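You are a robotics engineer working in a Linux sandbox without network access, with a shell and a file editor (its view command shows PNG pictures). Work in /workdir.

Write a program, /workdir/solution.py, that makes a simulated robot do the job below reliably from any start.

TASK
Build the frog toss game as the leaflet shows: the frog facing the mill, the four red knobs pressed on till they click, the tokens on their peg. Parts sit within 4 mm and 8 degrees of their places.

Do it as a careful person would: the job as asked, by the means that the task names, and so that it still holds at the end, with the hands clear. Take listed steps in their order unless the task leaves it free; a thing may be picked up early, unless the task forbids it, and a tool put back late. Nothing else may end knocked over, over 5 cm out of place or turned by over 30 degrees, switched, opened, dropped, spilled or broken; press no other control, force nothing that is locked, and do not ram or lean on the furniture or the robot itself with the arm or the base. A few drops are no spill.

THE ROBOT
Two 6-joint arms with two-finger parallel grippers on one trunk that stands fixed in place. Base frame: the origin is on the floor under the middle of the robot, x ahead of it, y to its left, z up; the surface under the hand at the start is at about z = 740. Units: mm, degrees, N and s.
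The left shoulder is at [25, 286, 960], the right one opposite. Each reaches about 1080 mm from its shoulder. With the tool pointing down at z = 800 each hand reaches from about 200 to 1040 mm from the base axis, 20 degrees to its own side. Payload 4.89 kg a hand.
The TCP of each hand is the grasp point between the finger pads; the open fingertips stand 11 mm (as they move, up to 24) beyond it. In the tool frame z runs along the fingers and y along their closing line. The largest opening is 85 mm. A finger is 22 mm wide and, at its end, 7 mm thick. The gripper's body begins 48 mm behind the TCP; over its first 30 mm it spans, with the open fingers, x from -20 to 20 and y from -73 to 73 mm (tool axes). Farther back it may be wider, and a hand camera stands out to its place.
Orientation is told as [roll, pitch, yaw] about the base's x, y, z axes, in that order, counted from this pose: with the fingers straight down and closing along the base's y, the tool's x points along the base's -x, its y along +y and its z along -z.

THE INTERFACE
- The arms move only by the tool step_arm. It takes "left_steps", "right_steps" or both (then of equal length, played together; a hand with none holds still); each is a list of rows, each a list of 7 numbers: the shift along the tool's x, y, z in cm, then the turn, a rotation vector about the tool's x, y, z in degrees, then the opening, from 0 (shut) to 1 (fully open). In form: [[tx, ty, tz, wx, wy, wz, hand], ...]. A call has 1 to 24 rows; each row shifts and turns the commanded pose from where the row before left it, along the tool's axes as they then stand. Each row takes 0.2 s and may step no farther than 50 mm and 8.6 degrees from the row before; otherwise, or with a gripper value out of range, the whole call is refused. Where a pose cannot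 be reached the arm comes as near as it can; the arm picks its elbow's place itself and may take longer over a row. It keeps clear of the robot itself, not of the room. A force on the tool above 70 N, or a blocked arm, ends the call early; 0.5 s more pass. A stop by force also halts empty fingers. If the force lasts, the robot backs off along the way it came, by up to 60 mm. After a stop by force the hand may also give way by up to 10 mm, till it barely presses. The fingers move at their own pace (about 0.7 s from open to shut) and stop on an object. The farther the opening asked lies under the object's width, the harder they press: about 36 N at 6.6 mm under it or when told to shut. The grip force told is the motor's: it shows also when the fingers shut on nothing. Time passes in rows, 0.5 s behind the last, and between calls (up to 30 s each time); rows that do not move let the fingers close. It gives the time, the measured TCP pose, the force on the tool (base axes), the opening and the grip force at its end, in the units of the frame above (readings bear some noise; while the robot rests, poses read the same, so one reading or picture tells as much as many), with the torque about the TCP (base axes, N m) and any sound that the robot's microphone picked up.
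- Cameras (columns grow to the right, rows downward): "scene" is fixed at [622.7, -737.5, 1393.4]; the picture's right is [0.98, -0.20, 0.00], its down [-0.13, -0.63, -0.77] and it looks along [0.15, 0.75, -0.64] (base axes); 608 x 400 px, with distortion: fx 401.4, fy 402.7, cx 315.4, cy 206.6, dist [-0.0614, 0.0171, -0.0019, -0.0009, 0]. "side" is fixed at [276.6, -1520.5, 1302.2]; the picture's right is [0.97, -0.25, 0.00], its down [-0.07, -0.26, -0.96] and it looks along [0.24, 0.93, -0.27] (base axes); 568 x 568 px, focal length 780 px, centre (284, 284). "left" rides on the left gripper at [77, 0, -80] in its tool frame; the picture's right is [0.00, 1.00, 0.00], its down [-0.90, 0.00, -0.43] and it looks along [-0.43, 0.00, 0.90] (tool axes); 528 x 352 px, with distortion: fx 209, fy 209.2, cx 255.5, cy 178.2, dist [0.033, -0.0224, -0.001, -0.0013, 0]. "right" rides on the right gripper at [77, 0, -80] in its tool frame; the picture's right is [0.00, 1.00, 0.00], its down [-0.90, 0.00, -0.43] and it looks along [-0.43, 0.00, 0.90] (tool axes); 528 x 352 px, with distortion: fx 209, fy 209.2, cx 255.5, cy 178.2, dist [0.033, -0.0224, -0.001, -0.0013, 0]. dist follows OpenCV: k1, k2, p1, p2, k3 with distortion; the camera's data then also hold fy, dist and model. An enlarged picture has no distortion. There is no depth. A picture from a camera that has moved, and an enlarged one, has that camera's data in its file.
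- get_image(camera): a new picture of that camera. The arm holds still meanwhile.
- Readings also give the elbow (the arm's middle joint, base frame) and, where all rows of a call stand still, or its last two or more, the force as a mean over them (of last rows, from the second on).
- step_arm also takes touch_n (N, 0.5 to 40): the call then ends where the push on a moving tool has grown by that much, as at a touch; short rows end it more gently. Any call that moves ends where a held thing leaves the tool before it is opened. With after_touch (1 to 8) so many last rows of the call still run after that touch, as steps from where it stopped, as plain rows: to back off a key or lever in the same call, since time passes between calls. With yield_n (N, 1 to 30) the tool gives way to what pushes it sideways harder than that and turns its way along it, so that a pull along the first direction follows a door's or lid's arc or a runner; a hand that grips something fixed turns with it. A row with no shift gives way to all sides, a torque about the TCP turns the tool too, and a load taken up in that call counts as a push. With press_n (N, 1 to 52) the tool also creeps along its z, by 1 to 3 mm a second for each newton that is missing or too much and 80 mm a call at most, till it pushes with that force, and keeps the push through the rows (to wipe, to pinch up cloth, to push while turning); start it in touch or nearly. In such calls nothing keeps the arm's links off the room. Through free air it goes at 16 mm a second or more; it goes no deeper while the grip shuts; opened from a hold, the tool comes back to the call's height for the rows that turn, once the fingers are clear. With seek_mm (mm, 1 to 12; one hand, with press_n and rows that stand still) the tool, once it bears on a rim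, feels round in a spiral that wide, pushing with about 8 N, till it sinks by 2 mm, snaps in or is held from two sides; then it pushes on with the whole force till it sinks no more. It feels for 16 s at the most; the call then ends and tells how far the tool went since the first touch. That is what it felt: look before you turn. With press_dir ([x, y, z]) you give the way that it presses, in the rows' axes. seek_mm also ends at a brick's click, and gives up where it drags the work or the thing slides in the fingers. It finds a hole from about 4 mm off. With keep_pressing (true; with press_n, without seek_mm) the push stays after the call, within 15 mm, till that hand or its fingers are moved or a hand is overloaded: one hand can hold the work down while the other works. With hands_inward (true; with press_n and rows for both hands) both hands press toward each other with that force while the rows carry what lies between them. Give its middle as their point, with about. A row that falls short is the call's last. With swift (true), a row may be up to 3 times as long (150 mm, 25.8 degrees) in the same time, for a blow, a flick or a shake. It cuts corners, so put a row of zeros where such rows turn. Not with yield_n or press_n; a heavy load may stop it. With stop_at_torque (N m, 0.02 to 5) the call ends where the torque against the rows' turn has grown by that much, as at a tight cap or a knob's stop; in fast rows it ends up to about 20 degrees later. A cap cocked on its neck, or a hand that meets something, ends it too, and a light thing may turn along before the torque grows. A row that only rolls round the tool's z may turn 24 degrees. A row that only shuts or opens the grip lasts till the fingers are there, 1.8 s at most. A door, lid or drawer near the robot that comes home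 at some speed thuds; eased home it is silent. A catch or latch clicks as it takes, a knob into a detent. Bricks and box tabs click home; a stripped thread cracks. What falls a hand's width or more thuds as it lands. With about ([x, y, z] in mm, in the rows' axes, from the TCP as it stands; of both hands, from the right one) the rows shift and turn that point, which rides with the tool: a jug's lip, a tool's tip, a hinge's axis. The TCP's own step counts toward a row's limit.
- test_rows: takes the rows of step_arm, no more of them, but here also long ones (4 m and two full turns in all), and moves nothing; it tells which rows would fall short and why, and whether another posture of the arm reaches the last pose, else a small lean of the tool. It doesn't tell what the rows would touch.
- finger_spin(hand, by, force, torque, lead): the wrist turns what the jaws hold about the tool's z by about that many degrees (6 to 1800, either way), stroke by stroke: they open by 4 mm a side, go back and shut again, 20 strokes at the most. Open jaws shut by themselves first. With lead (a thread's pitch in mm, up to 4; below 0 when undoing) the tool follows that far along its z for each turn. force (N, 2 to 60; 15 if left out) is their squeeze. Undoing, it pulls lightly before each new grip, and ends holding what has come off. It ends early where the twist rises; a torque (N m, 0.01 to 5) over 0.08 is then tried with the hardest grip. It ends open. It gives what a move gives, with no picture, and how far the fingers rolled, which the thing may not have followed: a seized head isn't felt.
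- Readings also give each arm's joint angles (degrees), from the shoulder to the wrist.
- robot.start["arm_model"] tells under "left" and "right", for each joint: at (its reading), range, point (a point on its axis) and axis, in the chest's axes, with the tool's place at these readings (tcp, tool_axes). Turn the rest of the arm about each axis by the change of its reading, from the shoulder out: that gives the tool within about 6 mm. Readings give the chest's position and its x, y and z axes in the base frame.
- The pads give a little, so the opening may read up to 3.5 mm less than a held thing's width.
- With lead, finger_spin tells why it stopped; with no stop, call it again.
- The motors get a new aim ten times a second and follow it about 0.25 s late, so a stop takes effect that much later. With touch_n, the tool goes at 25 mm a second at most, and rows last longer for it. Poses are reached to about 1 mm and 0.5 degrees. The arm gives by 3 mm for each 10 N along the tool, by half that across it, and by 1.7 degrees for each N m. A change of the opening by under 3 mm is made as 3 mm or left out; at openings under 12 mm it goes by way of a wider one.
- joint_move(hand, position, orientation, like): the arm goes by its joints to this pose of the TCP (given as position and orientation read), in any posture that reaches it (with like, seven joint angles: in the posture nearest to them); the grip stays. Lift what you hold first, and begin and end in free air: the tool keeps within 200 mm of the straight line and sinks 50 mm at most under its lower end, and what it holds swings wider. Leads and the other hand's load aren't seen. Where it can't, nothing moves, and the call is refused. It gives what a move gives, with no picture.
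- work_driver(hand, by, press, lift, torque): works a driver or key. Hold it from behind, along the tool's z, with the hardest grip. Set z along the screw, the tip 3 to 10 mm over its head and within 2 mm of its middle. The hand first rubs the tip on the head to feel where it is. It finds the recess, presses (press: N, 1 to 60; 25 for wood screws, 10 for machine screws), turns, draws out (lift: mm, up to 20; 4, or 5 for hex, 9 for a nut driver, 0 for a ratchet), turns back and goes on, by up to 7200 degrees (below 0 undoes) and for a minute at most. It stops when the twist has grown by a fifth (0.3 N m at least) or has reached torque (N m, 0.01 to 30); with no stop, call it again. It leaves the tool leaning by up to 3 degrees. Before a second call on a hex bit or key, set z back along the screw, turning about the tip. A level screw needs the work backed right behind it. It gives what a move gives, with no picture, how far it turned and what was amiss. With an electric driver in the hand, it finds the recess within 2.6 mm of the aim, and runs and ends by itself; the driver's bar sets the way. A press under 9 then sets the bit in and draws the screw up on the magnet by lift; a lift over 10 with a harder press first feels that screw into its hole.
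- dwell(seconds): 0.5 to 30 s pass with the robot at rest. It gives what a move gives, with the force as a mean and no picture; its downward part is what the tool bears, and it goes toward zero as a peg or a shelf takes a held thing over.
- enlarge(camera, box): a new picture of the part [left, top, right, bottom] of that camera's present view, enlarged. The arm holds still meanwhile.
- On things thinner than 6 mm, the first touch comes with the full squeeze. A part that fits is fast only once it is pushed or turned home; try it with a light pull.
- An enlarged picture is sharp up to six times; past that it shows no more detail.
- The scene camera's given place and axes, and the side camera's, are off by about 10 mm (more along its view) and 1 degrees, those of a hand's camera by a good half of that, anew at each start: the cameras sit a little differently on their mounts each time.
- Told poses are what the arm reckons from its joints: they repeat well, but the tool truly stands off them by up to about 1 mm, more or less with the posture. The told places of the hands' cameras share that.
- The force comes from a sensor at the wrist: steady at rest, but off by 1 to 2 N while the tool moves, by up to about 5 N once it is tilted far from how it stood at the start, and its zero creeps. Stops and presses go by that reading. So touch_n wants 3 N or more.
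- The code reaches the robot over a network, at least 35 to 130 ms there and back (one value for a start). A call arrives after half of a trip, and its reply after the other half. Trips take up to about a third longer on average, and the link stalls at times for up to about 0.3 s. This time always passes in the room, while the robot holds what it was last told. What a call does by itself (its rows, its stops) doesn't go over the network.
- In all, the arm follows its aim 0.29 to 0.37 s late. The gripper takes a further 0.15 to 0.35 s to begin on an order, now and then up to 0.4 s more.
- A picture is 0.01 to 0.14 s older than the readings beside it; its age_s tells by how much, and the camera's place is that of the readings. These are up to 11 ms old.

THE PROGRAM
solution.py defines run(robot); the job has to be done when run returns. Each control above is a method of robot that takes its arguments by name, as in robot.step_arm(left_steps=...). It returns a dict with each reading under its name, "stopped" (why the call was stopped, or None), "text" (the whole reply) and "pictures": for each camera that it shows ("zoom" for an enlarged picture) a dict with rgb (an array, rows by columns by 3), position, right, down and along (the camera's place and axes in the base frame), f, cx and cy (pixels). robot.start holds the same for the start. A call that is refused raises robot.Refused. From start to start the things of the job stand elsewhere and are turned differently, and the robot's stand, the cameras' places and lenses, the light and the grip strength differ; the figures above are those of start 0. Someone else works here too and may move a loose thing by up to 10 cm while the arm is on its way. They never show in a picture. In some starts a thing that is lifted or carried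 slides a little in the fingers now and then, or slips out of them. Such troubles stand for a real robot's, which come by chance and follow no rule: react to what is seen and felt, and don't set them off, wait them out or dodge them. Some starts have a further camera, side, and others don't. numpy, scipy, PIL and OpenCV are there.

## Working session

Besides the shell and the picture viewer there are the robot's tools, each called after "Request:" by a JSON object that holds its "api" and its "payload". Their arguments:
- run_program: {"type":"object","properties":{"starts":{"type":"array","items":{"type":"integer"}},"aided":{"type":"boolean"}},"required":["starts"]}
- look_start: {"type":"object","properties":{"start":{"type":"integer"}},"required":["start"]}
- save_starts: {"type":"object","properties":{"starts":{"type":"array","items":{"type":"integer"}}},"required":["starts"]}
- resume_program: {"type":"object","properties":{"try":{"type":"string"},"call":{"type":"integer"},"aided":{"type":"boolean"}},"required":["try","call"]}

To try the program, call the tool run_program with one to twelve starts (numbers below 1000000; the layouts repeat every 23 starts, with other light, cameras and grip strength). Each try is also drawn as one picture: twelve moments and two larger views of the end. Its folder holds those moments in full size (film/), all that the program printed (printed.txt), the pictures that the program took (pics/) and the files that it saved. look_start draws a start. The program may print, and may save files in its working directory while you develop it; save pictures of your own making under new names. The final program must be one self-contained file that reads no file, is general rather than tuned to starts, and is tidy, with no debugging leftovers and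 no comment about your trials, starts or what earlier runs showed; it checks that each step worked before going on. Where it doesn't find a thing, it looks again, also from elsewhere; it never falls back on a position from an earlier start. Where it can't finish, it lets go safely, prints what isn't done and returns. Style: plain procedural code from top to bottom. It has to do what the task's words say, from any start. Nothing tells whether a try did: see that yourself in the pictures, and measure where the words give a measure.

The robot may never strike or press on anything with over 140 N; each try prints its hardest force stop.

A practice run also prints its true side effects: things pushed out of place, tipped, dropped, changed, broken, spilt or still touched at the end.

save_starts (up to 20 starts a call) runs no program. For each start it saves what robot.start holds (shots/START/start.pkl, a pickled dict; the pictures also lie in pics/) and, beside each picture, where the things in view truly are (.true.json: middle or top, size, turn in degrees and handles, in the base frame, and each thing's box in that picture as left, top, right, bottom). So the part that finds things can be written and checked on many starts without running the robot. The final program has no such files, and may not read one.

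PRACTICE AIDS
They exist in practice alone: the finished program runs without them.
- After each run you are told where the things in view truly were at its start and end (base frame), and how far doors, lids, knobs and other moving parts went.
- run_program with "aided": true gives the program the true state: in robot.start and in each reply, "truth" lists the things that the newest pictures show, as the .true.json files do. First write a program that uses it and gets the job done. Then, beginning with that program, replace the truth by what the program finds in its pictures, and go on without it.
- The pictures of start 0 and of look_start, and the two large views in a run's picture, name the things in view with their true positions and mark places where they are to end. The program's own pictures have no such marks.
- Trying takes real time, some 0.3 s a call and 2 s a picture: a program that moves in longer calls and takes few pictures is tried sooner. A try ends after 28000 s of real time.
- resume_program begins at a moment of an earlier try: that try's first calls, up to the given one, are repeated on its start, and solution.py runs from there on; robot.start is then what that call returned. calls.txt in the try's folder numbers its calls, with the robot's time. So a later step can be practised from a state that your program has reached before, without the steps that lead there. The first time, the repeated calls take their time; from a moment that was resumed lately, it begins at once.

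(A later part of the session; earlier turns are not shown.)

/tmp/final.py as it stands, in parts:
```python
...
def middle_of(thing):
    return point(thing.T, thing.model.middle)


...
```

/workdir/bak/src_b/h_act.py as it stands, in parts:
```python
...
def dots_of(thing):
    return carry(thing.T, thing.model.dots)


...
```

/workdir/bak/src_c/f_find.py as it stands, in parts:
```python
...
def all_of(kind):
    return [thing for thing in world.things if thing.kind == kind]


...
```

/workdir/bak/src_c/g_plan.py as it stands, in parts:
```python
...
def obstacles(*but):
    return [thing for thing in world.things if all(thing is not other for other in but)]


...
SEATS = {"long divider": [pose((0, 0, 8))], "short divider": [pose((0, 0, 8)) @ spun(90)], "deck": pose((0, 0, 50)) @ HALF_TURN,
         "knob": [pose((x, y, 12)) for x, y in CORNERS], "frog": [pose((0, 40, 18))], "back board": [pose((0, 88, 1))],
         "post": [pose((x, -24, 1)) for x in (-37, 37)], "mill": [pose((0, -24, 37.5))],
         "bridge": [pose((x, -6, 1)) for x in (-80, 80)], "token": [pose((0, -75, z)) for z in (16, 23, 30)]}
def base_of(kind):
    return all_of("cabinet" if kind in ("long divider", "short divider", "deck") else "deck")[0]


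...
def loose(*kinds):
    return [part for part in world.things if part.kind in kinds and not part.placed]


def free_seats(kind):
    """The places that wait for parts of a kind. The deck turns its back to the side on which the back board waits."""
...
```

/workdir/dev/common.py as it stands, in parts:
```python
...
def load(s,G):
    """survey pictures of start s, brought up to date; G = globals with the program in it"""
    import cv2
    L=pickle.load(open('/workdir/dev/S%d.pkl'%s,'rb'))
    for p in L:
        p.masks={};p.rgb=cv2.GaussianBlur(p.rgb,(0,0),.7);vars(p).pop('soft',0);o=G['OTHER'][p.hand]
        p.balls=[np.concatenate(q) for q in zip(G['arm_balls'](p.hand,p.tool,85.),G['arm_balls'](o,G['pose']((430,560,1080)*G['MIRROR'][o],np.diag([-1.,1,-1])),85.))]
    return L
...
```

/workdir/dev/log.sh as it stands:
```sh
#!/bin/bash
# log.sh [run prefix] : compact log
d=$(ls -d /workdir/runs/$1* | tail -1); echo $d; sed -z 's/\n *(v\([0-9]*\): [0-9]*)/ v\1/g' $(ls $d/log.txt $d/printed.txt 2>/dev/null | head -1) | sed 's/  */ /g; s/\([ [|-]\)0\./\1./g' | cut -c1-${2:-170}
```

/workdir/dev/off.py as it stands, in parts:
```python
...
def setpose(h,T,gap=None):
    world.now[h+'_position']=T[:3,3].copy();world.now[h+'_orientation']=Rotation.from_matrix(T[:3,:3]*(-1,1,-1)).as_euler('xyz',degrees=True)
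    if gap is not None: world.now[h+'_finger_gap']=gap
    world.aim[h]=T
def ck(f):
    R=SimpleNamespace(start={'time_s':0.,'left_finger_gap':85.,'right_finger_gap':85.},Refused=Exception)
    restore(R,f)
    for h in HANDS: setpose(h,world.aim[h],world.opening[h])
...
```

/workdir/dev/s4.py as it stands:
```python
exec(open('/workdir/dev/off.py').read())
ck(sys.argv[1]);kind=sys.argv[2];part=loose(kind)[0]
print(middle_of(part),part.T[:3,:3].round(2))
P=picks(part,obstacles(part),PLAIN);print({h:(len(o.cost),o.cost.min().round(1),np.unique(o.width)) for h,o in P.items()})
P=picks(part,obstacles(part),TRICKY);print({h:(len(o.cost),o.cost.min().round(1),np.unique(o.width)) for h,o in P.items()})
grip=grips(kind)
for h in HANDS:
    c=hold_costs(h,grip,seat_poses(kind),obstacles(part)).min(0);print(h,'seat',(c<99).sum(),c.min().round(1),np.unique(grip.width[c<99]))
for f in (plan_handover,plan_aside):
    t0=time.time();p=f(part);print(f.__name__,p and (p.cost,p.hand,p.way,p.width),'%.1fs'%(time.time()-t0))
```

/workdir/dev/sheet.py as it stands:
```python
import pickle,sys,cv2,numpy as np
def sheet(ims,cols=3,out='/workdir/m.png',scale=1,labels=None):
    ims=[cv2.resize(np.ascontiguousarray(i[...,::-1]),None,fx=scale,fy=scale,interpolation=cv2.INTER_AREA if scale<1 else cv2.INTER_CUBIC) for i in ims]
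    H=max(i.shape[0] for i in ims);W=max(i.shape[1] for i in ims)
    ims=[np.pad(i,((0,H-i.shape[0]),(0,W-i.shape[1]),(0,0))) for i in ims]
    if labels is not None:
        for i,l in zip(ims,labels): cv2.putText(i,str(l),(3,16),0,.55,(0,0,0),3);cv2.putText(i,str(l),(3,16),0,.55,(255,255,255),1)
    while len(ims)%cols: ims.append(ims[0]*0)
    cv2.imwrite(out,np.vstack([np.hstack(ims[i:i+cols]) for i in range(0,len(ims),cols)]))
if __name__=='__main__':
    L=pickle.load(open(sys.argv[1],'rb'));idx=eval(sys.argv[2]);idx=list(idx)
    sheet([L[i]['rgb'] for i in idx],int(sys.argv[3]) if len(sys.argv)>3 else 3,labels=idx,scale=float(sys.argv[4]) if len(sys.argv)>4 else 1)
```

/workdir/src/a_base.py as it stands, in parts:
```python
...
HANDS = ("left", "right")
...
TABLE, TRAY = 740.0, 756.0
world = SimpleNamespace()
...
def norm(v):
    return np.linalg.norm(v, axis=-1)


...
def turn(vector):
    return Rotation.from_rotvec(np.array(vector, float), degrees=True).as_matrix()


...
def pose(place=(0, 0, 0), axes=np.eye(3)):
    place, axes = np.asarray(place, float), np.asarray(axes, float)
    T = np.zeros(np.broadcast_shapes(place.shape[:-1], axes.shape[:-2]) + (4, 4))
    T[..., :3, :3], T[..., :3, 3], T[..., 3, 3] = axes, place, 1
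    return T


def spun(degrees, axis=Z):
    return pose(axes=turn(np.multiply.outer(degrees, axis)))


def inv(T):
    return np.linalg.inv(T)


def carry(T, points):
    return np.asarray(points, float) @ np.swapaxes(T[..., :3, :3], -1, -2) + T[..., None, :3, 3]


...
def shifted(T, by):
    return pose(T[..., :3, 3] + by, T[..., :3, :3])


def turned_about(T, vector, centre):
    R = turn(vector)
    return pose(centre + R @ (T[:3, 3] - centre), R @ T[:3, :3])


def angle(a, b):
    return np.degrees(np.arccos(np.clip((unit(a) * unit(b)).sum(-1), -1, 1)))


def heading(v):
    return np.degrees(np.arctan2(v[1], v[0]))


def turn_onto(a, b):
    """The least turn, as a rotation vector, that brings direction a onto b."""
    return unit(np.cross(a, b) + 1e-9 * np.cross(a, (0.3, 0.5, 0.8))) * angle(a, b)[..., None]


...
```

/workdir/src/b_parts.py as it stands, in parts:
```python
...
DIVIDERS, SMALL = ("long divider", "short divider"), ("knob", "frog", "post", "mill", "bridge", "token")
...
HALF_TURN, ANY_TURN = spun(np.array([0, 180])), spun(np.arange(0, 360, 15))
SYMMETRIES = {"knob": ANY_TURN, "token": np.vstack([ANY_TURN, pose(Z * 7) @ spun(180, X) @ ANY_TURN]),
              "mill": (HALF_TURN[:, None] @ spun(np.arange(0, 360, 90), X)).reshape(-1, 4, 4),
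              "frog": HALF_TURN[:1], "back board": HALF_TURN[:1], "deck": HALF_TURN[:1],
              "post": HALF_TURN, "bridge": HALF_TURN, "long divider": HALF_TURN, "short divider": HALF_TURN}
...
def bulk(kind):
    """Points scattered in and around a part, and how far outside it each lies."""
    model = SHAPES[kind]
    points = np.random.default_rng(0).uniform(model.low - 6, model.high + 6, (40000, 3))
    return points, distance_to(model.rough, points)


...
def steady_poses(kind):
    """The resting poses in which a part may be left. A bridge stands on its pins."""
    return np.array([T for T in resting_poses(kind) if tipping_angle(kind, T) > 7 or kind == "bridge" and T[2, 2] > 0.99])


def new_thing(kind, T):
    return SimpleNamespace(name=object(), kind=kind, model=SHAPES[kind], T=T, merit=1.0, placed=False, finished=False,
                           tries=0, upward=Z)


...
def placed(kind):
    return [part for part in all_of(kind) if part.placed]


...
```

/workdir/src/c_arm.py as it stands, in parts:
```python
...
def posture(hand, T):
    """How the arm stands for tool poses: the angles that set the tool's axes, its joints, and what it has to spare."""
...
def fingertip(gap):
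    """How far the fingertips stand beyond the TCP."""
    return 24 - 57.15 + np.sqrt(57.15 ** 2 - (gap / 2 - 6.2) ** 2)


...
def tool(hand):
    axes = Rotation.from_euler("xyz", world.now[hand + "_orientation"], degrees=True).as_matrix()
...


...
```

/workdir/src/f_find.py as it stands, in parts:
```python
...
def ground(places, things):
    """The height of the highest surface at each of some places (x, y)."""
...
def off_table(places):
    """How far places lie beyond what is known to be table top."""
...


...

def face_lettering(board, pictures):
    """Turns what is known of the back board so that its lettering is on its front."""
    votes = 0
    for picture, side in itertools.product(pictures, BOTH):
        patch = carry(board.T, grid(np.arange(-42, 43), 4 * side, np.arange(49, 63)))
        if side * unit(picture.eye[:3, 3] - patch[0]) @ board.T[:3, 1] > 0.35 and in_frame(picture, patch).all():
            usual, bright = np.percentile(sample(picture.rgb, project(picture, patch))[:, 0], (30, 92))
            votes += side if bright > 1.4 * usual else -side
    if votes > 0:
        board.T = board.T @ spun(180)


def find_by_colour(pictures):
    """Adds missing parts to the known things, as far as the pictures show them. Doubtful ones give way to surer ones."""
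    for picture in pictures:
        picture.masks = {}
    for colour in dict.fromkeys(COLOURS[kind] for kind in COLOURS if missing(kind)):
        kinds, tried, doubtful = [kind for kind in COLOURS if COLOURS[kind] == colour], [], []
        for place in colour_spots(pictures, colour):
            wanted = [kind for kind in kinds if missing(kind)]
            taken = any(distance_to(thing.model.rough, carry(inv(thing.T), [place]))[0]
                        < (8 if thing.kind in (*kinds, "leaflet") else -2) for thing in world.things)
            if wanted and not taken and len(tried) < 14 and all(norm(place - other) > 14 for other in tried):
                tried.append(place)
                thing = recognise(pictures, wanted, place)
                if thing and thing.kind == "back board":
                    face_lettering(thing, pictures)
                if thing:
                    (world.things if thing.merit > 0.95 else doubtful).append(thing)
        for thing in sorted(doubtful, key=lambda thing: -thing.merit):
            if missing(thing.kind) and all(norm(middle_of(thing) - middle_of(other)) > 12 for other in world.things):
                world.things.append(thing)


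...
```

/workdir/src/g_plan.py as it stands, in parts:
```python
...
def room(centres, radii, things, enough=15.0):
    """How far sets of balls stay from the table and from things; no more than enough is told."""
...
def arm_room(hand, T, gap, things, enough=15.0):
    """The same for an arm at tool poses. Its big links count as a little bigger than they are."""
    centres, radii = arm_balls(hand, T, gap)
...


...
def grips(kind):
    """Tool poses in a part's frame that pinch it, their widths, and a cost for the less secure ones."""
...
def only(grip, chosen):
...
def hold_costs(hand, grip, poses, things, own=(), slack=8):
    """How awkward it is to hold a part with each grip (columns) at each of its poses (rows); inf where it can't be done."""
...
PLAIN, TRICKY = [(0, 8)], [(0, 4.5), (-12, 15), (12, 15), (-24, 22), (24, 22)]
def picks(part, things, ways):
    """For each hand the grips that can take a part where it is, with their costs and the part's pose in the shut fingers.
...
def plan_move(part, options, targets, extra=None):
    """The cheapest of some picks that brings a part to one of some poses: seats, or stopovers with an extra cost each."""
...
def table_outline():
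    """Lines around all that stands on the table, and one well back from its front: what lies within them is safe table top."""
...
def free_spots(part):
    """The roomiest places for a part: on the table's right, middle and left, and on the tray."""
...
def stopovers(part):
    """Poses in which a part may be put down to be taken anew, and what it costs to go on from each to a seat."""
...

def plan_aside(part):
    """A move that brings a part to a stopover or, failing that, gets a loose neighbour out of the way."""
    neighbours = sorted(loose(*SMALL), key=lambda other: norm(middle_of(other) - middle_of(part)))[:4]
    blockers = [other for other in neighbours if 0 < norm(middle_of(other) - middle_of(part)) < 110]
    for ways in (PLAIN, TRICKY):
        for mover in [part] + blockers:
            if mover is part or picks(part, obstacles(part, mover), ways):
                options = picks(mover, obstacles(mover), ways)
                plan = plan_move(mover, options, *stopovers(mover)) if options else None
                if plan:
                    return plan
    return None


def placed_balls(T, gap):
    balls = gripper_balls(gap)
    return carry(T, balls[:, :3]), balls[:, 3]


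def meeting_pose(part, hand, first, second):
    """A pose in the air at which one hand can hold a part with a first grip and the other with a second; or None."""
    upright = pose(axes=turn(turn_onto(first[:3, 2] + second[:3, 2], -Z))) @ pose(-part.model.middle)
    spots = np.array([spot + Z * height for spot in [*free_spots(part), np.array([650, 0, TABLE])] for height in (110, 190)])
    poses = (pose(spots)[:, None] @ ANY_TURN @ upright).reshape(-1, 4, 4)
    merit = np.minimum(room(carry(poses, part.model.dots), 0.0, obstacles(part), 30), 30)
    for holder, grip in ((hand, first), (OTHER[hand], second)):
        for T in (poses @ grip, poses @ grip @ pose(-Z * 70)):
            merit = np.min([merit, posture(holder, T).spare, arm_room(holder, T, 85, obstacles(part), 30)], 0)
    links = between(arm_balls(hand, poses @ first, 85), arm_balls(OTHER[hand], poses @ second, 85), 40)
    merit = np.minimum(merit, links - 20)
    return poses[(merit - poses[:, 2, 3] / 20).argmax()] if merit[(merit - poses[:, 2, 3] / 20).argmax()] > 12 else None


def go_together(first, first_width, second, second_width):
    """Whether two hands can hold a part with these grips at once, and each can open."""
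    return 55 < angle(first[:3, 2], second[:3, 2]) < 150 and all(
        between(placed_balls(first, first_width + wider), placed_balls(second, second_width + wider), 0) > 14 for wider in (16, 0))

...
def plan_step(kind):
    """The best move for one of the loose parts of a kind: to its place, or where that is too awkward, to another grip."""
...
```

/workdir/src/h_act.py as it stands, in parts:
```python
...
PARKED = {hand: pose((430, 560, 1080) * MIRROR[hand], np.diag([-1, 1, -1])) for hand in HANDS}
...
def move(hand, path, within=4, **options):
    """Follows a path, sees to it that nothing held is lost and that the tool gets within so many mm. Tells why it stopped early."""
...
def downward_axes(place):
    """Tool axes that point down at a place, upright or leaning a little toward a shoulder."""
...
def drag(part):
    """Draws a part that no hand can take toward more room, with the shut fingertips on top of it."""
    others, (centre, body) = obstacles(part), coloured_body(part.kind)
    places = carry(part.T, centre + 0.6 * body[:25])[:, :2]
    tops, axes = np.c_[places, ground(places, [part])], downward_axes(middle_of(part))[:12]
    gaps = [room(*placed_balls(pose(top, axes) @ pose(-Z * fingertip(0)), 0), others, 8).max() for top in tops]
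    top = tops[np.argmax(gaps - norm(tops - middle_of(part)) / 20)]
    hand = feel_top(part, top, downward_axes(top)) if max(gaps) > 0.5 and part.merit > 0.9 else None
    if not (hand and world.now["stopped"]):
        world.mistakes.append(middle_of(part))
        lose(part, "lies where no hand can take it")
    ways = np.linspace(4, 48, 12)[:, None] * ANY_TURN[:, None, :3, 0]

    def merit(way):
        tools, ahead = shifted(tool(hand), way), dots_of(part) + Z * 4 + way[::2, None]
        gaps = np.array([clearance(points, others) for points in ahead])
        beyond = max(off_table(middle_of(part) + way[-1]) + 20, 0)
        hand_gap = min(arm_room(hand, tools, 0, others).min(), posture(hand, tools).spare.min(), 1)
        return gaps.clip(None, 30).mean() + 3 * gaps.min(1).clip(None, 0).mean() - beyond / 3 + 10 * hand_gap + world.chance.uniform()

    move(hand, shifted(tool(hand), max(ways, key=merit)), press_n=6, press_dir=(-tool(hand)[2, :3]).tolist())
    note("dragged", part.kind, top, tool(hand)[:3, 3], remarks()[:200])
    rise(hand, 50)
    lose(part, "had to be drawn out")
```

View /workdir/m.png

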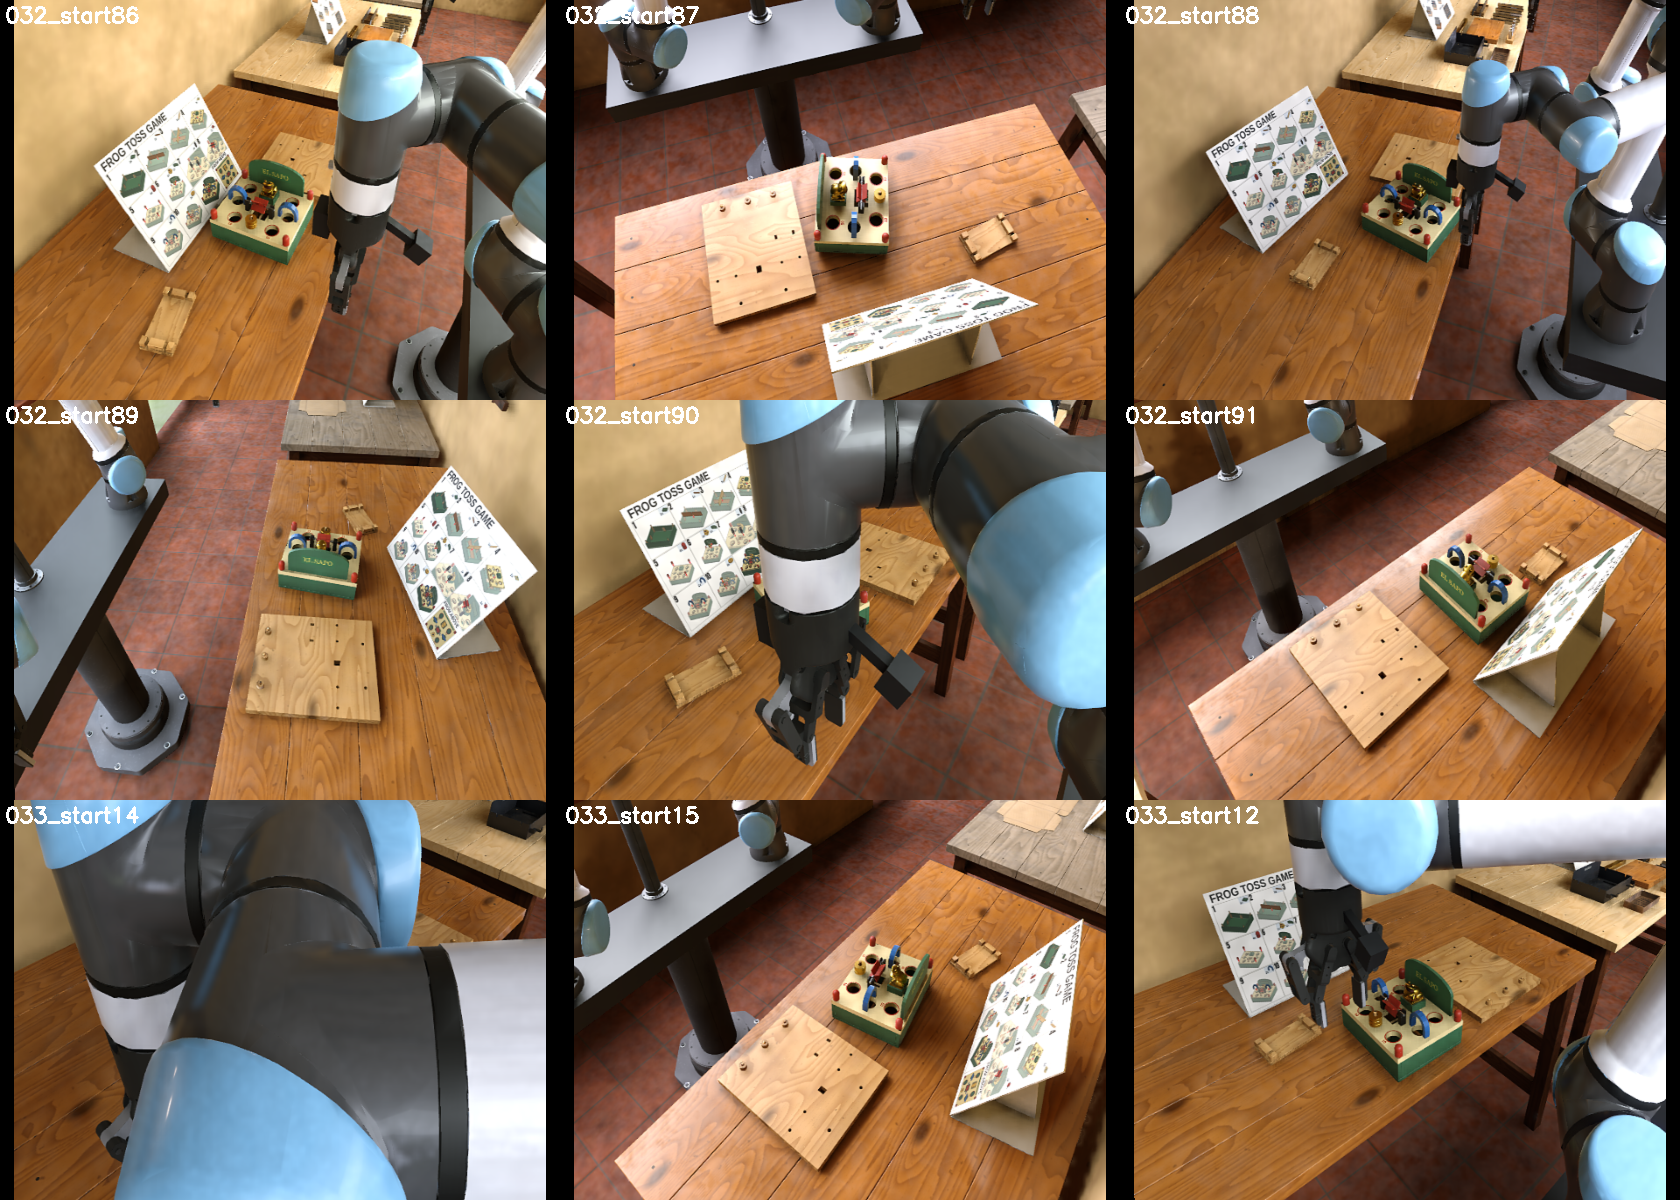

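```bash
cd /workdir; dev/log.sh 033_start11 200 | grep -v -E "look |entry|foot|hover|shut gap|TRUE" | head -40; dev/log.sh 033_start16 200 | grep -v -E "look |entry|foot|hover|shut gap|TRUE" | grep -n -E "token|board" | head -60
```

```text
/workdir/runs/033_start11
DROPS {'long divider': 1, 'frog': 1, 'short divider': 1, 'knob': 2}
 73 stock cabinet[762. 211. 776.] t0 m1.00 deck[689. 496. 763.] t0 m1.00 tray[747. -91. 758.] t0 m1.00 back board[877. -94. 791.] t0 m1.00 token[617. -13. 769.] t1 m1.00 token[615. -88. 769.] t2 m1.00
 73 PLAN post left aside to [880. 410. 740.] t0 cost 6.5 width 16 tilts 1 0 [898. 153. 762.]
 129 put down [-.09 -.53 .22 |-.00 -.10 -.10]
--- call 125 cpu 65 mem 472
 132 PLAN long divider left seat cost 2.3 width 6 tilts 15 15 [993. 454. 767.]
--- call 132 cpu 65 mem 472
 147 TEST DROP long divider 11 of 26 [895. 355. 873.]
 148 TROUBLE the long divider was dropped for a test
 195 stock long divider[883. 354. 749.] t72 m1.29 missing []
--- call 181 cpu 75 mem 472
 195 PLAN post left aside to [870. 440. 740.] t0 cost 6.8 width 12 tilts 0 0 [880. 410. 762.]
 237 put down [ .78 .18 .29 |-.10 -.10 .10]
--- call 192 cpu 85 mem 472
 241 PLAN post left aside to [870. 440. 740.] t0 cost 6.8 width 12 tilts 0 0 [870. 440. 762.]
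 267 put down [ .32 -.26 -.48 |-.10 -.00 .10]
--- call 202 cpu 95 mem 472
 270 PLAN post left aside to [870. 440. 740.] t0 cost 6.8 width 12 tilts 0 0 [870. 440. 762.]
 296 put down [ .12 -.39 -.23 |-.10 -.00 .10]
--- call 212 cpu 106 mem 472
 300 PLAN post left aside to [870. 440. 740.] t0 cost 6.8 width 12 tilts 0 0 [870. 440. 762.]
 326 put down [ .16 -.23 -.15 |-.10 .10 .10]
--- call 222 cpu 116 mem 472
 329 PLAN post left aside to [870. 440. 740.] t0 cost 6.8 width 12 tilts 0 0 [870. 440. 762.]
 354 put down [ .42 -.59 -.30 |-.40 .00 -.20]
--- call 232 cpu 126 mem 472
 358 PLAN post left aside to [870. 440. 740.] t0 cost 6.8 width 12 tilts 0 0 [870. 440. 762.]
 383 put down [ .27 .00 -.11 | .30 -.10 -.20]
--- call 242 cpu 136 mem 472
 387 PLAN post left aside to [870. 440. 740.] t0 cost 6.8 width 12 tilts 0 0 [870. 440. 762.]
 412 put down [ .27 -.66 -.47 |-.40 -.10 -.20]
--- call 252 cpu 146 mem 472
 416 PLAN post left aside to [870. 440. 740.] t0 cost 6.8 width 12 tilts 0 0 [870. 440. 762.]
 442 put down [ .39 -.16 -.07 | .00 .20 -.20]
--- call 262 cpu 157 mem 472
 446 PLAN post left aside to [870. 440. 740.] t0 cost 6.8 width 12 tilts 0 0 [870. 440. 762.]
 472 put down [-.01 -.09 .05 | .00 .20 -.20]
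--- call 272 cpu 168 mem 472
 475 PLAN post left aside to [870. 440. 740.] t0 cost 6.8 width 12 tilts 0 0 [870. 440. 762.]
2:DROPS {'knob': 1, 'frog': 1, 'bridge': 1, 'token': 2}
3: 65 stock cabinet[763. 122. 776.] t0 m1.00 deck[742. 428. 763.] t0 m1.00 tray[ 805. -205. 758.] t0 m1.00 back board[ 935. -205. 790.] t0 m1.00 token[ 673. -130. 769.] t2 m1.00 token[ 673. -205. 769.] 
77: 854 PLAN back board right seat cost 1.9 width 8 tilts 15 15 [ 935. -205. 790.]
79: 903 SET back board .96 [ .17 -.17 -.13 | .18 -.01 .05] [ .2 -.1] v61
119: 1395 PLAN token left seat cost 2.0 width 32 tilts 2 0 [ 673. -130. 769.]
121: 1422 TEST DROP token 6 of 12 [731. 32. 903.]
122: 1423 TROUBLE the token was dropped for a test
123: 1464 stock token[ 672. -200. 773.] t4 m1.14 missing []
125: 1464 PLAN token left seat cost 2.7 width 32 tilts 12 15 [ 673. -280. 769.]
127: 1490 TEST DROP token 4 of 20 [ 688. -219. 903.]
129: 1492 TROUBLE the token was dropped for a test
130: 1544 borne token .23
131: 1544 gone: [('token', [672.0, -200.0, 773.0])]
132: 1544 stock token[ 699. -173. 761.] t176 m1.35 missing ['token']
134: 1544 PLAN token left seat cost 2.0 width 32 tilts 3 0 [ 673. -205. 769.]
136: 1605 SET token .75 [-.11 -.54 -.14 |-1.97 2.04 .96] [ .7 -.1] v105
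138: 1605 PLAN token left seat cost 3.8 width 32 tilts 4 0 [ 699. -173. 761.]
140: 1655 SET token .71 [ .19 .10 -.73 | 1.46 -2.49 .58] [ . -.7] v110
142: 1720 stock token[739. 56. 819.] t131 m0.86 missing []
144: 1720 TROUBLE the token lies where no hand can take it
147: 1779 stock token[739. 53. 817.] t54 m0.89 missing []
149: 1779 TROUBLE the token lies where no hand can take it
152: 1839 stock token[739. 53. 817.] t127 m0.78 missing []
154: 1839 TROUBLE the token lies where no hand can take it
156: 1903 stock missing ['token']
157: 1986 stock missing ['token']
159: 2070 stock token[810. 52. 803.] t12 m0.77 missing []
161: 2070 TROUBLE the token lies where no hand can take it
162: 2152 borne token .48
163: 2152 stock token[679. 100. 803.] t6 m0.92 missing []
165: 2187 touch token right [ .15 -.24 -2.56 |-.15 .17 -.00] [1.2, .3, .4]
166: 2187 TROUBLE the token lies where no hand can take it
169: 2231 stock missing ['token']
171: 2298 stock missing ['token']
173: 2374 stock missing ['token']
175: 2451 stock token[808. 53. 804.] t170 m0.64 missing []
177: 2451 TROUBLE the token lies where no hand can take it
178: 2533 borne token .45
179: 2533 stock token[688. 155. 806.] t9 m0.81 missing []
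181: 2533 TROUBLE the token lies where no hand can take it
182: 2609 stock missing ['token']
183: 2686 stock missing ['token']
184: 2756 stock missing ['token']
185: 2836 stock missing ['token']
186: 2899 borne token .45
187: 2899 stock token[677. 101. 803.] t170 m0.73 missing []
189: 2899 TROUBLE the token lies where no hand can take it
191: 2974 stock missing ['token']
192: 3056 stock missing ['token']
194: 3134 stock missing ['token']
195: 3210 stock missing ['token']
196: 3265 stock missing ['token']
```

```bash
cd /workdir; export OMP_NUM_THREADS=1; nproc; (python dev/s4.py 033_start11/ck181.pkl 'long divider' > /tmp/a1 2>&1 &  python dev/s4.py 033_start14/ck873.pkl 'back board' > /tmp/a2 2>&1 &  python dev/s4.py 033_start14/ck814.pkl 'back board' > /tmp/a3 2>&1; wait); cat /tmp/a1 /tmp/a2 /tmp/a3; dev/log.sh 033_start15 170 | grep -A1 -E "stock back board" | grep -E "call|stock" ; cat dev/common.py | head -40
```

```text
1
[882.97 353.86 749.24] [[-0.98 -0.07  0.21]
 [ 0.22 -0.31  0.93]
 [-0.    0.95  0.32]]
{}
{'left': (20, np.float64(4.9), array([38]))}
left seat 447 0.4 [6]
right seat 331 0.4 [6]
plan_handover None 0.2s
plan_aside (np.float64(6.837100262197971), 'left', 'aside', np.int64(12)) 10.7s
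[888.28  27.05 744.14] [[ 0.35  0.   -0.94]
 [ 0.94  0.    0.35]
 [ 0.   -1.   -0.  ]]
{}
{}
left seat 532 0.4 [8]
right seat 316 0.4 [8]
plan_handover None 0.0s
plan_aside None 0.9s
[854.78  -4.23 744.36] [[ 0.48 -0.01 -0.88]
 [ 0.88  0.    0.48]
 [ 0.   -1.    0.01]]
{}
{}
left seat 532 0.4 [8]
right seat 316 0.4 [8]
plan_handover None 0.1s
plan_aside None 0.7s
 989 stock back board[897. 119. 787.] t159 m1.01 missing ['post']
 1048 stock back board[897. 120. 784.] t161 m1.06 post[923. 1. 746.] t89 m1.25 missing []
 1118 stock back board[965. 135. 744.] t90 m1.69 missing []
 1171 stock back board[1004. 156. 744.] t90 m1.78 missing []
 1230 stock back board[1004. 108. 744.] t90 m1.69 missing []
 1291 stock back board[961. 97. 744.] t90 m1.53 missing []
 1341 stock back board[1006. 97. 744.] t90 m1.72 missing []
import sys,time,pickle,glob,json; sys.path.insert(0,'/workdir/dev')
import numpy as np
from sheet import sheet
np.set_printoptions(suppress=True,precision=2,linewidth=170)
KIND={'green game cabinet':'cabinet','long divider':'long divider','short divider':'short divider','cream game deck':'deck','green back board':'back board','brass frog':'frog','black mill post':'post','blue bridge':'bridge','red paddle mill':'mill','brass token':'token','red corner knob':'knob'}
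def truth(s):
    T={}
    for f in glob.glob(f'/workdir/shots/{s%23}/pics/*.true.json'):
        for t in json.load(open(f))['things']: T[(t['name'],tuple(t['centre']))]=dict(t,kind=KIND[t['name']])
    return list(T.values())
def load(s,G):
    """survey pictures of start s, brought up to date; G = globals with the program in it"""
    import cv2
    L=pickle.load(open('/workdir/dev/S%d.pkl'%s,'rb'))
    for p in L:
        p.masks={};p.rgb=cv2.GaussianBlur(p.rgb,(0,0),.7);vars(p).pop('soft',0);o=G['OTHER'][p.hand]
        p.balls=[np.concatenate(q) for q in zip(G['arm_balls'](p.hand,p.tool,85.),G['arm_balls'](o,G['pose']((430,560,1080)*G['MIRROR'][o],np.diag([-1.,1,-1])),85.))]
    return L
def overlay(G,p,things,sc=1.5,crop=None,at=None):
    import cv2
    im=cv2.resize(p.rgb,None,fx=sc,fy=sc,interpolation=cv2.INTER_CUBIC)
    for t in things:
        for u in (G['project'](p,G['outline'](t,p)[0])+.5)*sc-.5: cv2.circle(im,(int(u[0]*16),int(u[1]*16)),9,(0,255,255),-1,cv2.LINE_AA,4)
    if crop:
        u=((G['project'](p,G['middle_of'](things[0]) if at is None else at)+.5)*sc).astype(int);x=max(0,u[0]-crop//2);y=max(0,u[1]-crop//2);im=im[y:y+crop,x:x+crop]
    return im
```

```bash
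cd /workdir; for f in s5 s6 s7 s8; do echo "## $f"; cat dev/$f.py | cut -c1-220; done; ls runs/031_start80 | grep ck | head -50 | tr '\n' ' '
```

```text
## s5
"""plan costs of whole layouts, for both ways round of the deck"""
exec(open('/workdir/dev/off.py').read())
import build
def simulate(n,flip):
    ck('021_start64/ck114.pkl');world.failed=[]
    for h in HANDS: setpose(h,PARKED[h],85)
    world.things=[new_thing(k,T) for k,T in pickle.load(open('/workdir/dev/W%d.pkl'%n,'rb'))];world.table=table_outline()
    cab=all_of('cabinet')[0].T;D=sorted(cab@SEATS['deck'],key=lambda T:T[1,1])[flip]
    global free_seats
    def free_seats(kind):
        if kind=='deck': return [D]
        return [(cab if kind in DIVIDERS else D)@s for s in SEATS[kind] if all(apartness(kind,p.seat,s)>3 for p in placed(kind))]
    out=[];total=0
    for part in hemmed_in():
        p=plan_aside(part)
        if p: part=p.part;part.T=p.target;out.append('room:'+part.kind)
    for kind in SEATS:
        for _ in range(9):
            if not loose(kind): break
            p=plan_step(kind)
            if p is None: out.append(kind+':NONE');world.things.remove(loose(kind)[0]);total+=50;continue
            if p.way=='aside': p.part.T=p.target;out.append('%s:aside%.0f'%(p.part.kind,p.cost));continue
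            T=p.target if p.way=='seat' else seat_poses(kind)[0]
            total+=p.cost
            if p.cost>7.5 or p.way!='seat': out.append('%s:%s%.0f'%(kind,p.way,p.cost))
            p.part.T=T;p.part.seat=inv(base_of(kind).T)@T;p.part.placed=p.part.finished=True
    print(n,'L%d'%(n%23),'deck yaw %.0f'%heading(D[:3,0]),'total %.0f'%total,*out,flush=True)
for n in eval(sys.argv[1]):
    W=pickle.load(open('/workdir/dev/W%d.pkl'%n,'rb'));yaw=heading([T for k,T in W if k=='cabinet'][0][:3,0])
    for flip in (0,1)[:1+(abs(abs(yaw)-90)<25)]: simulate(n,flip)
## s6
"""colour on and around the parts in hover pictures"""
exec(open('/workdir/dev/off.py').read())
import re
for d in sorted(glob.glob('/workdir/runs/'+sys.argv[1])):
    L=open(d+'/log.txt').read()
    for m in re.finditer(r'hover (.*?) (left|right) found (\S+).*\n\s*\(v(\d+):.*\n(.*)',L):
        if m[1] in DIVIDERS: continue
        pics,(t,),_=look(d.split('/')[-1]+'/',int(m[4]))
        print(d[-11:],'v'+m[4],m[1].replace(' ','_'),m[3],'fill %.2f spill %.2f'%(filling(t,pics),spill(t,pics)),'|',' '.join(m[5].split()[1:6]),flush=True)
## s7
exec(open('/workdir/dev/off.py').read())
show=lambda *a:None
world.now={'time_s':0};world.held=dict.fromkeys(HANDS);world.mistakes=[];world.doubts=[]
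for n in sys.argv[3:]:
    pics,new,_=look(sys.argv[1],int(n));world.things=[t for t in world.things if t not in new and (t.kind!=sys.argv[2])];t0=time.time()
    world.table=table_outline();print('v',n,[ (t.kind,[round(seen_from(g,dots_of(t)).mean(),2) for g in stations_of(pics)]) for t in new])
    before=list(world.things);take_stock(pics)
    for t in world.things:
        if t not in before: print('     +',t.kind,middle_of(t).round(),'yaw %.0f tilt %.0f m %.2f'%(heading(t.T[:3,0]),angle(t.T[:3,2],Z),t.merit),'%.0fs'%(time.time()-t0))
## s8
exec(open('/workdir/dev/off.py').read())
ck(sys.argv[1]);hand=[h for h in HANDS if world.held[h]][0];part=world.held[hand];play=Z*(PLAY[part.kind]-1.5)
T=easiest(hand,shifted(seat_poses(part.kind),play));goal=shifted(T,Z*(DEPTHS[part.kind]+13))@inv(part.grip);start=tool(hand)
print(hand,start[:3,3],goal[:3,3],np.degrees(posture(hand,start).angles),np.degrees(posture(hand,goal).angles),posture(hand,start).spare,posture(hand,goal).spare)
print('ends',path_room(hand,np.array([start,goal])),'other',tool(OTHER[hand])[:3,3])
low=max(start[2,3],goal[2,3]);upright=np.array([1,.4,.4,1])
for draw_in,rise_,up in itertools.product((0,60,160),(0,30,75,130),(False,True)):
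    stops=[pose((*T[:2,3],low+rise_)+unit(SHOULDER*MIRROR[hand]-T[:3,3])*(draw_in,draw_in,0),tool_axes(hand,posture(hand,T).angles*upright) if up else T[:3,:3]) for T in (start,goal)]
    print(draw_in,rise_,up,[path_room(hand,sweep(hand,A,B,4)).min().round(1) for A,B in zip([start]+stops,stops+[goal])])
print('route',route(hand,goal) is not None)
ck1023.pkl ck1031.pkl ck1067.pkl ck1075.pkl ck125.pkl ck132.pkl ck135.pkl ck138.pkl ck142.pkl ck149.pkl ck202.pkl ck212.pkl ck273.pkl ck283.pkl ck358.pkl ck366.pkl ck405.pkl ck416.pkl ck423.pkl ck461.pkl ck467.pkl ck477.pkl ck483.pkl ck526.pkl ck539.pkl ck546.pkl ck585.pkl ck591.pkl ck604.pkl ck615.pkl ck621.pkl ck657.pkl ck666.pkl ck731.pkl ck739.pkl ck787.pkl ck794.pkl ck829.pkl ck836.pkl ck868.pkl ck881.pkl ck893.pkl ck905.pkl ck913.pkl ck943.pkl ck951.pkl ck986.pkl ck993.pkl 
```

```bash
cd /workdir; cp -r src bak/src_h; python - <<'E'
import re
p='/workdir/src/f_find.py';s=open(p).read()
a=s.index('def face_lettering');b=s.index('def find_by_colour')
s=s[:a]+s[b:]
s=s.replace('''                if thing and thing.kind == "back board":
                    face_lettering(thing, pictures)
''','')
open(p,'w').write(s)

p='/workdir/src/g_plan.py';s=open(p).read()
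a=s.index('def plan_aside');b=s.index('def placed_balls')
s=s[:a]+'''def plan_aside(part):
    """A move that brings a part to a stopover or, failing that, takes a loose neighbour well out of its way."""
    def apart(places):
        return norm(places - middle_of(part)) - part.model.radius

    movers = [other for other in sorted(loose(*SMALL), key=lambda other: apart(middle_of(other))) if other is not part]
    movers = [part] + [other for other in movers[:3] if apart(middle_of(other)) < 90]
    for ways, (count, mover) in itertools.product((PLAIN, TRICKY), enumerate(movers, 1)):
        options = picks(part, obstacles(*movers[:count]), ways)
        if options and mover is not part:
            options = picks(mover, obstacles(mover), ways)
        if options:
            poses, costs = stopovers(mover)
            plan = plan_move(mover, options, poses, np.where((apart(poses[:, :3, 3]) > 100) | (mover is part), costs, np.inf))
            if plan:
                return plan
    return None


def plan_drag(hand, part):
    """The shifts by which fingertips that rest on a part best draw it: clear of other things, and to where a hand can take it."""
    others, like, grip = obstacles(part), SYMMETRIES[part.kind], only(grips(part.kind), grips(part.kind).centred)
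    ways = [np.outer(np.arange(4, length, 4), direction) for length in (42, 80, 130) for direction in ANY_TURN[:, :3, 0]]
    ends, fixed = shifted(part.T, [way[-1] for way in ways]), obstacles(part, *loose(*SMALL))
    poses = (ends[:, None] @ like).reshape(-1, 4, 4)
    takings = np.min([hold_costs(taker, grip, poses, fixed).reshape(len(ways), -1).min(1) for taker in HANDS], 0)
    spots, costs = np.array([*free_spots(part), middle_of(part)]), []
    for way, taking in zip(ways, takings):
        tools, end = shifted(tool(hand), way), middle_of(part) + way[-1]
        squeeze = np.maximum(-room(dots_of(part) + Z * 4 + way[::2, None], 0.0, others), 0).sum()
        strain = max(1 - min(arm_room(hand, tools, 0, others).min(), posture(hand, tools).spare.min()), 0)
        costs.append(min(taking, 12) + squeeze + 10 * strain + max(off_table(end) + 20, 0) / 3 + len(way) / 10
                     + norm(spots[:-1] - end).min(initial=500) / 100 + 2 * world.chance.uniform())
    return ways[np.argmin(costs)]


'''+s[b:]
s=s.replace("spots, costs = np.array([*free_spots(part), middle_of(part)]), []","spots, costs = np.reshape(free_spots(part), (-1, 3)), []").replace("spots[:-1]","spots")
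open(p,'w').write(s)

p='/workdir/src/h_act.py';s=open(p).read()
a=s.index('    ways = np.linspace(4, 48, 12)');b=s.index('    note("dragged"')
s=s[:a]+'''    move(hand, shifted(tool(hand), plan_drag(hand, part)), press_n=6, press_dir=(-tool(hand)[2, :3]).tolist())
'''+s[b:]
open(p,'w').write(s)
E
cat > dev/u2.py <<'E'
"""flat drops of big parts, played through offline: u2.py kind layouts count"""
exec(open('/workdir/dev/off.py').read())
note=lambda *a:None
def setup(n,kind):
    ck('021_start64/ck114.pkl');world.failed=[];world.chance=np.random.default_rng(1)
    for h in HANDS: setpose(h,PARKED[h],85)
    world.things=[new_thing(k,T) for k,T in pickle.load(open('/workdir/dev/W%d.pkl'%n,'rb'))];world.table=table_outline()
    for k in SEATS:
        if k==kind: break
        for p in loose(k):
            T=free_seats(k)[0];p.T=T;p.seat=inv(base_of(k).T)@T;p.placed=p.finished=True
def simulate(n,kind,rng):
    setup(n,kind);part=loose(kind)[0];a=middle_of(part);b=free_seats(kind)[0][:3,3]
    lies=steady_poses(kind);lies=[L for L in lies if abs(L[2,1])>.9] if kind not in SMALL else lies
    for _ in range(400):
        at=a+(b-a)*rng.uniform(0,1.3)+rng.normal(0,40,3);at[2]=ground(at[None,:2],all_of('tray'))[0]
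        part.T=pose(at)@spun(rng.uniform(0,360))@lies[rng.integers(len(lies))]
        pts,d=bulk(kind);g=room(carry(part.T,np.vstack([pts[d<0][:600],part.model.dots]))+Z*6,0.,obstacles(part))
        if 0<g<(99 if kind not in SMALL else 5) and off_table(at)<40: break
    else: return
    out=[];t0=time.time()
    for _ in range(12):
        p=plan_step(kind)
        if p is None:
            top=middle_of(part);top[2]=dots_of(part)[:,2].max();tools=pose(top,downward_axes(top))@pose(-Z*fingertip(0));ch=[]
            for h in HANDS:
                e=angle(tools[:,:3,2],-Z)-np.minimum(posture(h,shifted(tools,Z*50)).spare,10*arm_room(h,tools,0,obstacles(part))).clip(None,30);ch.append((e.min()+norm(tool(h)[:3,3]-top)/50,h,tools[e.argmin()]))
            _,h,T=min(ch,key=lambda c:c[0]);setpose(h,T,0);w=plan_drag(h,part);setpose(h,PARKED[h],85)
            part.T=shifted(part.T,w[-1]);out.append('drag%s%s'%(w[-1,:2].round(),'!' if room(dots_of(part)+Z*4,0.,obstacles(part))<-1 else ''));continue
        if p.way=='aside': p.part.T=p.target;out.append('%s:aside%.0f%s'%(p.part.kind[:6],p.cost,p.target[:2,3].round()));continue
        out.append('%s%.0f'%(p.way,p.cost));break
    else: out.append('FAIL')
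    print(n,at.round(),*out,'%.0fs'%(time.time()-t0),flush=True)
for n in eval(sys.argv[2]):
    for i in eval(sys.argv[3]): simulate(n,sys.argv[1],np.random.default_rng(n*100+i))
E
export OMP_NUM_THREADS=1; timeout 560 python dev/u2.py 'back board' '[23,24,25,26,27,28,29,30,31,32,33,34,36,37,38,39,40,42,44,45]' 'range(2)' 2>&1 | cut -c1-260
```

```text
23 [ 800. -181.  756.] mill:aside7[880. 120.] across8 7s
23 [ 857. -164.  756.] across8 1s
24 [855. -68. 756.] across8 1s
24 [ 937. -131.  756.] across9 0s
25 [887. -38. 756.] across9 1s
25 [890. -38. 756.] across9 1s
26 [ 785. -222.  756.] across8 1s
26 [ 803. -208.  756.] across8 1s
27 [ 773. -156.  756.] across8 1s
27 [ 810. -116.  756.] across8 1s
28 [ 870. -135.  756.] across8 1s
28 [901. -99. 756.] across8 1s
29 [ 879. -217.  756.] across8 1s
29 [905. -88. 756.] across8 1s
30 [ 874. -190.  756.] across8 1s
30 [ 878. -163.  756.] across8 1s
31 [785.   4. 756.] across8 2s
31 [849. -73. 756.] across8 1s
32 [ 939. -118.  756.] drag[-10. -39.] across8 2s
32 [ 938. -148.  756.] across9 0s
33 [ 782. -117.  756.] across8 2s
33 [ 841. -100.  756.] across8 1s
34 [874.   0. 756.] across9 1s
34 [909.  29. 756.] across8 1s
36 [ 788. -144.  756.] across8 1s
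36 [813. -96. 756.] across8 1s
37 [ 865. -237.  756.] across8 1s
37 [ 824. -234.  756.] across8 1s
38 [886. -25. 756.] drag[-20. -35.] across8 2s
38 [879. -87. 756.] across8 1s
39 [ 942. -106.  756.] across9 0s
39 [903. -72. 756.] across9 0s
40 [764. -40. 756.] across8 2s
40 [ 813. -117.  756.] across8 1s
42 [751. -23. 756.] across8 2s
42 [830.  -6. 756.] across8 1s
44 [ 855. -243.  756.] across8 1s
44 [ 878. -131.  756.] across8 1s
45 [814.  66. 756.] across8 1s
45 [901.   9. 756.] across9 0s
```

```bash
cd /workdir; python - <<'E'
p='/workdir/dev/u2.py';s=open(p).read()
s=s.replace('''    else: return
''','''    else: return
    mode=sys.argv[4] if len(sys.argv)>4 else ''
    cab=all_of('cabinet')[0];body=np.vstack([pts[d<0][:600],part.model.dots])
    for _ in range(600 if mode else 0):
        az=heading(a-middle_of(cab))+rng.normal(0,50);az=heading(cab.T[:3,0])+90*np.round((az-heading(cab.T[:3,0]))/90);out=turn(Z*az)@X
        R=spun(az+90+rng.normal(0,12))@spun(rng.uniform(15,75) if mode=='lean' else 90,X*-1)@spun(180*rng.integers(2),Y)
        for r in np.arange(260,90,-2):
            at=middle_of(cab)+out*r+np.cross(Z,out)*(rng.normal(0,50) if r==260 else side);side=(at-middle_of(cab))@np.cross(Z,out)
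            T=pose(at)@R@pose(-part.model.middle);T=shifted(T,Z*(TABLE-carry(T,part.model.corners)[:,2].min()))
            if room(carry(T,body)+Z*1,0.,[cab]+placed('deck'))<.9: break
            last=T
        part.T=last;at=middle_of(part)
        if room(carry(part.T,body)+Z*2,0.,obstacles(part))>0 and off_table(at)<40: break
    else:
        if mode: return
''').replace("part.T=shifted(part.T,w[-1]);","part.T=shifted(part.T,w[-1]);flat(part);")
s=s.replace("def simulate","""def flat(part):
    if part.kind in SMALL: return
    T=turned_about(part.T,turn_onto(part.T[:3,1]*np.sign(part.T[2,1]),Z),middle_of(part));level=ground(middle_of(part)[None,:2],all_of('tray'))[0]
    part.T=shifted(T,Z*(level-carry(T,part.model.corners)[:,2].min()))
def simulate""")
open(p,'w').write(s)
E
export OMP_NUM_THREADS=1; for m in flat lean; do timeout 280 python dev/u2.py 'back board' '[23,24,25,26,27,28,29,30,31,32,33,34,36,37,38,39,40,42,44,45]' 'range(1)' $m 2>&1 | cut -c1-260; done
```

```text
23 [865. 157. 744.] drag[ 28. -28.] drag[-20.  73.] across9 3s
24 [875. 187. 744.] drag[ 20. -35.]! post:aside7[750. 380.] across8 10s
25 [953. 274. 744.] drag[ 10. -39.] drag[ 10. -39.] drag[10. 39.] drag[-20.  35.] drag[ 28. -28.] drag[-20. -35.] drag[ 0. 40.] drag[ -0. -40.] drag[-10. -39.]! drag[10. 39.] drag[ 0. 40.] drag[-10. -39.] FAIL 8s
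26 [845.  64. 744.] drag[35. 20.] across8 2s
27 [847. 162. 744.] drag[ 38. -66.] across8 1s
28 [934. 154. 744.] drag[ 10. -39.] drag[ 10. -39.] drag[-10.  39.] drag[ 0. 40.] drag[-20.  35.] drag[10. 39.]! across8 4s
29 [826.  36. 744.] drag[35. 20.] across8 3s
30 [715. 304. 744.] drag[-28.  28.] across8 1s
31 [569. 192. 744.] drag[ 10. -39.] drag[-39. -10.] across8 5s
32 [963. 251. 744.] drag[ 35. -20.] drag[ 0. 40.] drag[ -0. -40.] drag[ 0. 40.] drag[ -0. -40.] drag[ 0. 40.] drag[ -0. -40.] drag[ -0. -40.] drag[ 10. -39.] drag[ -0. -40.] drag[-10.  39.] drag[ 10. -39.] FAIL 7s
33 [788.  60. 744.] drag[40.  0.] across8 3s
34 [921. 251. 744.] drag[35. 20.] across10 1s
36 [922. 234. 744.] drag[ -0. -40.] drag[ 10. -39.] across9 2s
37 [880.  43. 744.] drag[ 39. -10.] bridge:aside7[ 700. -430.] across9 5s
38 [778. 330. 744.] drag[-28.  28.] across11 1s
39 [665.   0. 744.] drag[ 39. -10.]! drag[-39.  10.] drag[ 39. -10.]! drag[-39.  10.] drag[ 39. -10.]! drag[-39.  10.] drag[ 39. -10.]! drag[-39.  10.] drag[ 39. -10.]! drag[-39.  10.] drag[ 39. -10.]! drag[-39.  10.] FAIL 17s
40 [687. 338. 744.] drag[-28.  28.] across8 1s
42 [833. 235. 744.] drag[20. 73.] across8 2s
44 [655. 162. 744.] drag[-20.  73.] across8 3s
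45 [680. 296. 744.] drag[ -0. -40.] drag[-20. -73.] across8 2s
23 [591.  95. 784.] drag[ -0. -40.]! drag[-28. -28.] drag[10. 39.]! drag[-39. -10.] across8 8s
24 [864. 211. 766.] drag[ 10. -39.] drag[ 35. -20.]! post:aside7[750. 380.] across8 10s
25 [966. 137. 762.] drag[ 10. -39.]! drag[10. 39.] drag[-10.  39.] drag[ 0. 40.] drag[-20.  35.] drag[ 20. -35.] drag[-20.  35.] drag[40.  0.] drag[-28. -28.] drag[ 0. 40.] drag[-10. -39.] drag[ 28. -28.] FAIL 8s
26 [829. 101. 775.] drag[35. 20.] across11 1s
27 [844. 164. 759.] post:aside7[660. 360.] across10 9s
28 [805.  17. 783.] drag[ 28. -28.]! drag[-40.   0.]! drag[39. 10.]! drag[-39. -10.]! drag[39. 10.]! drag[-39. -10.]! drag[39. 10.]! drag[-39. -10.]! drag[39. 10.]! drag[-39. -10.]! drag[39. 10.]! drag[-39. -10.]! FAIL 13s
29 [807.  41. 779.] drag[35. 20.] post:aside7[710. 320.] across10 8s
30 [886.  44. 769.] drag[ -0. -40.]! back b:aside58[ 802. -165.] across8 3s
31 [563. 239. 766.] drag[ -0. -40.] drag[ 20. -73.] drag[-40.   0.] across8 6s
32 [826.  40. 785.] mill:aside7[ 805. -165.] post:aside9[780. 410.] bridge:aside7[839. 360.] drag[-20. -35.]! drag[-39.  10.]! drag[40.  0.]! drag[-40.   0.]! drag[40.  0.]! drag[-40.   0.]! drag[40.  0.]! drag[40.  0.]! drag[-40.   0.]! FAIL 33s
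33 [777. 141. 774.] drag[ -0. -40.]! drag[ 39. -10.] across8 3s
34 [899. 263. 774.] drag[35. 20.]! drag[ 28. -28.] across11 2s
36 [901. 115. 760.] drag[ -0. -40.] across10 1s
37 [849.   6. 784.] drag[-20. -35.]! drag[ 28. -28.]! bridge:aside7[ 700. -430.] across8 7s
38 [717. 317. 767.] drag[-28.  28.] across10 1s
39 [743. -19. 785.] token:aside11[760. 340.] drag[-20. -35.]! drag[-20.  35.]! drag[-40.   0.] drag[40.  0.]! drag[-40.   0.] drag[40.  0.]! drag[-40.   0.] drag[40.  0.]! drag[-40.   0.] drag[40.  0.]! drag[-40.   0.] FAIL 27s
40 [760.  64. 779.] drag[-40.   0.]! drag[-40.   0.]! drag[40.  0.]! drag[40.  0.]! drag[-40.   0.]! drag[-40.   0.]! drag[40.  0.]! drag[40.  0.]! drag[40.  0.]! drag[-40.   0.]! drag[40.  0.]! drag[-40.   0.]! FAIL 19s
42 [818. 234. 775.] drag[ -0. -40.]! drag[ 39. -10.] across8 3s
44 [677. 159. 778.] drag[-28.  28.] drag[  0. 128.] across8 3s
45 [686. 249. 774.] drag[ -0. -40.]! drag[-20. -35.] across8 3s
```

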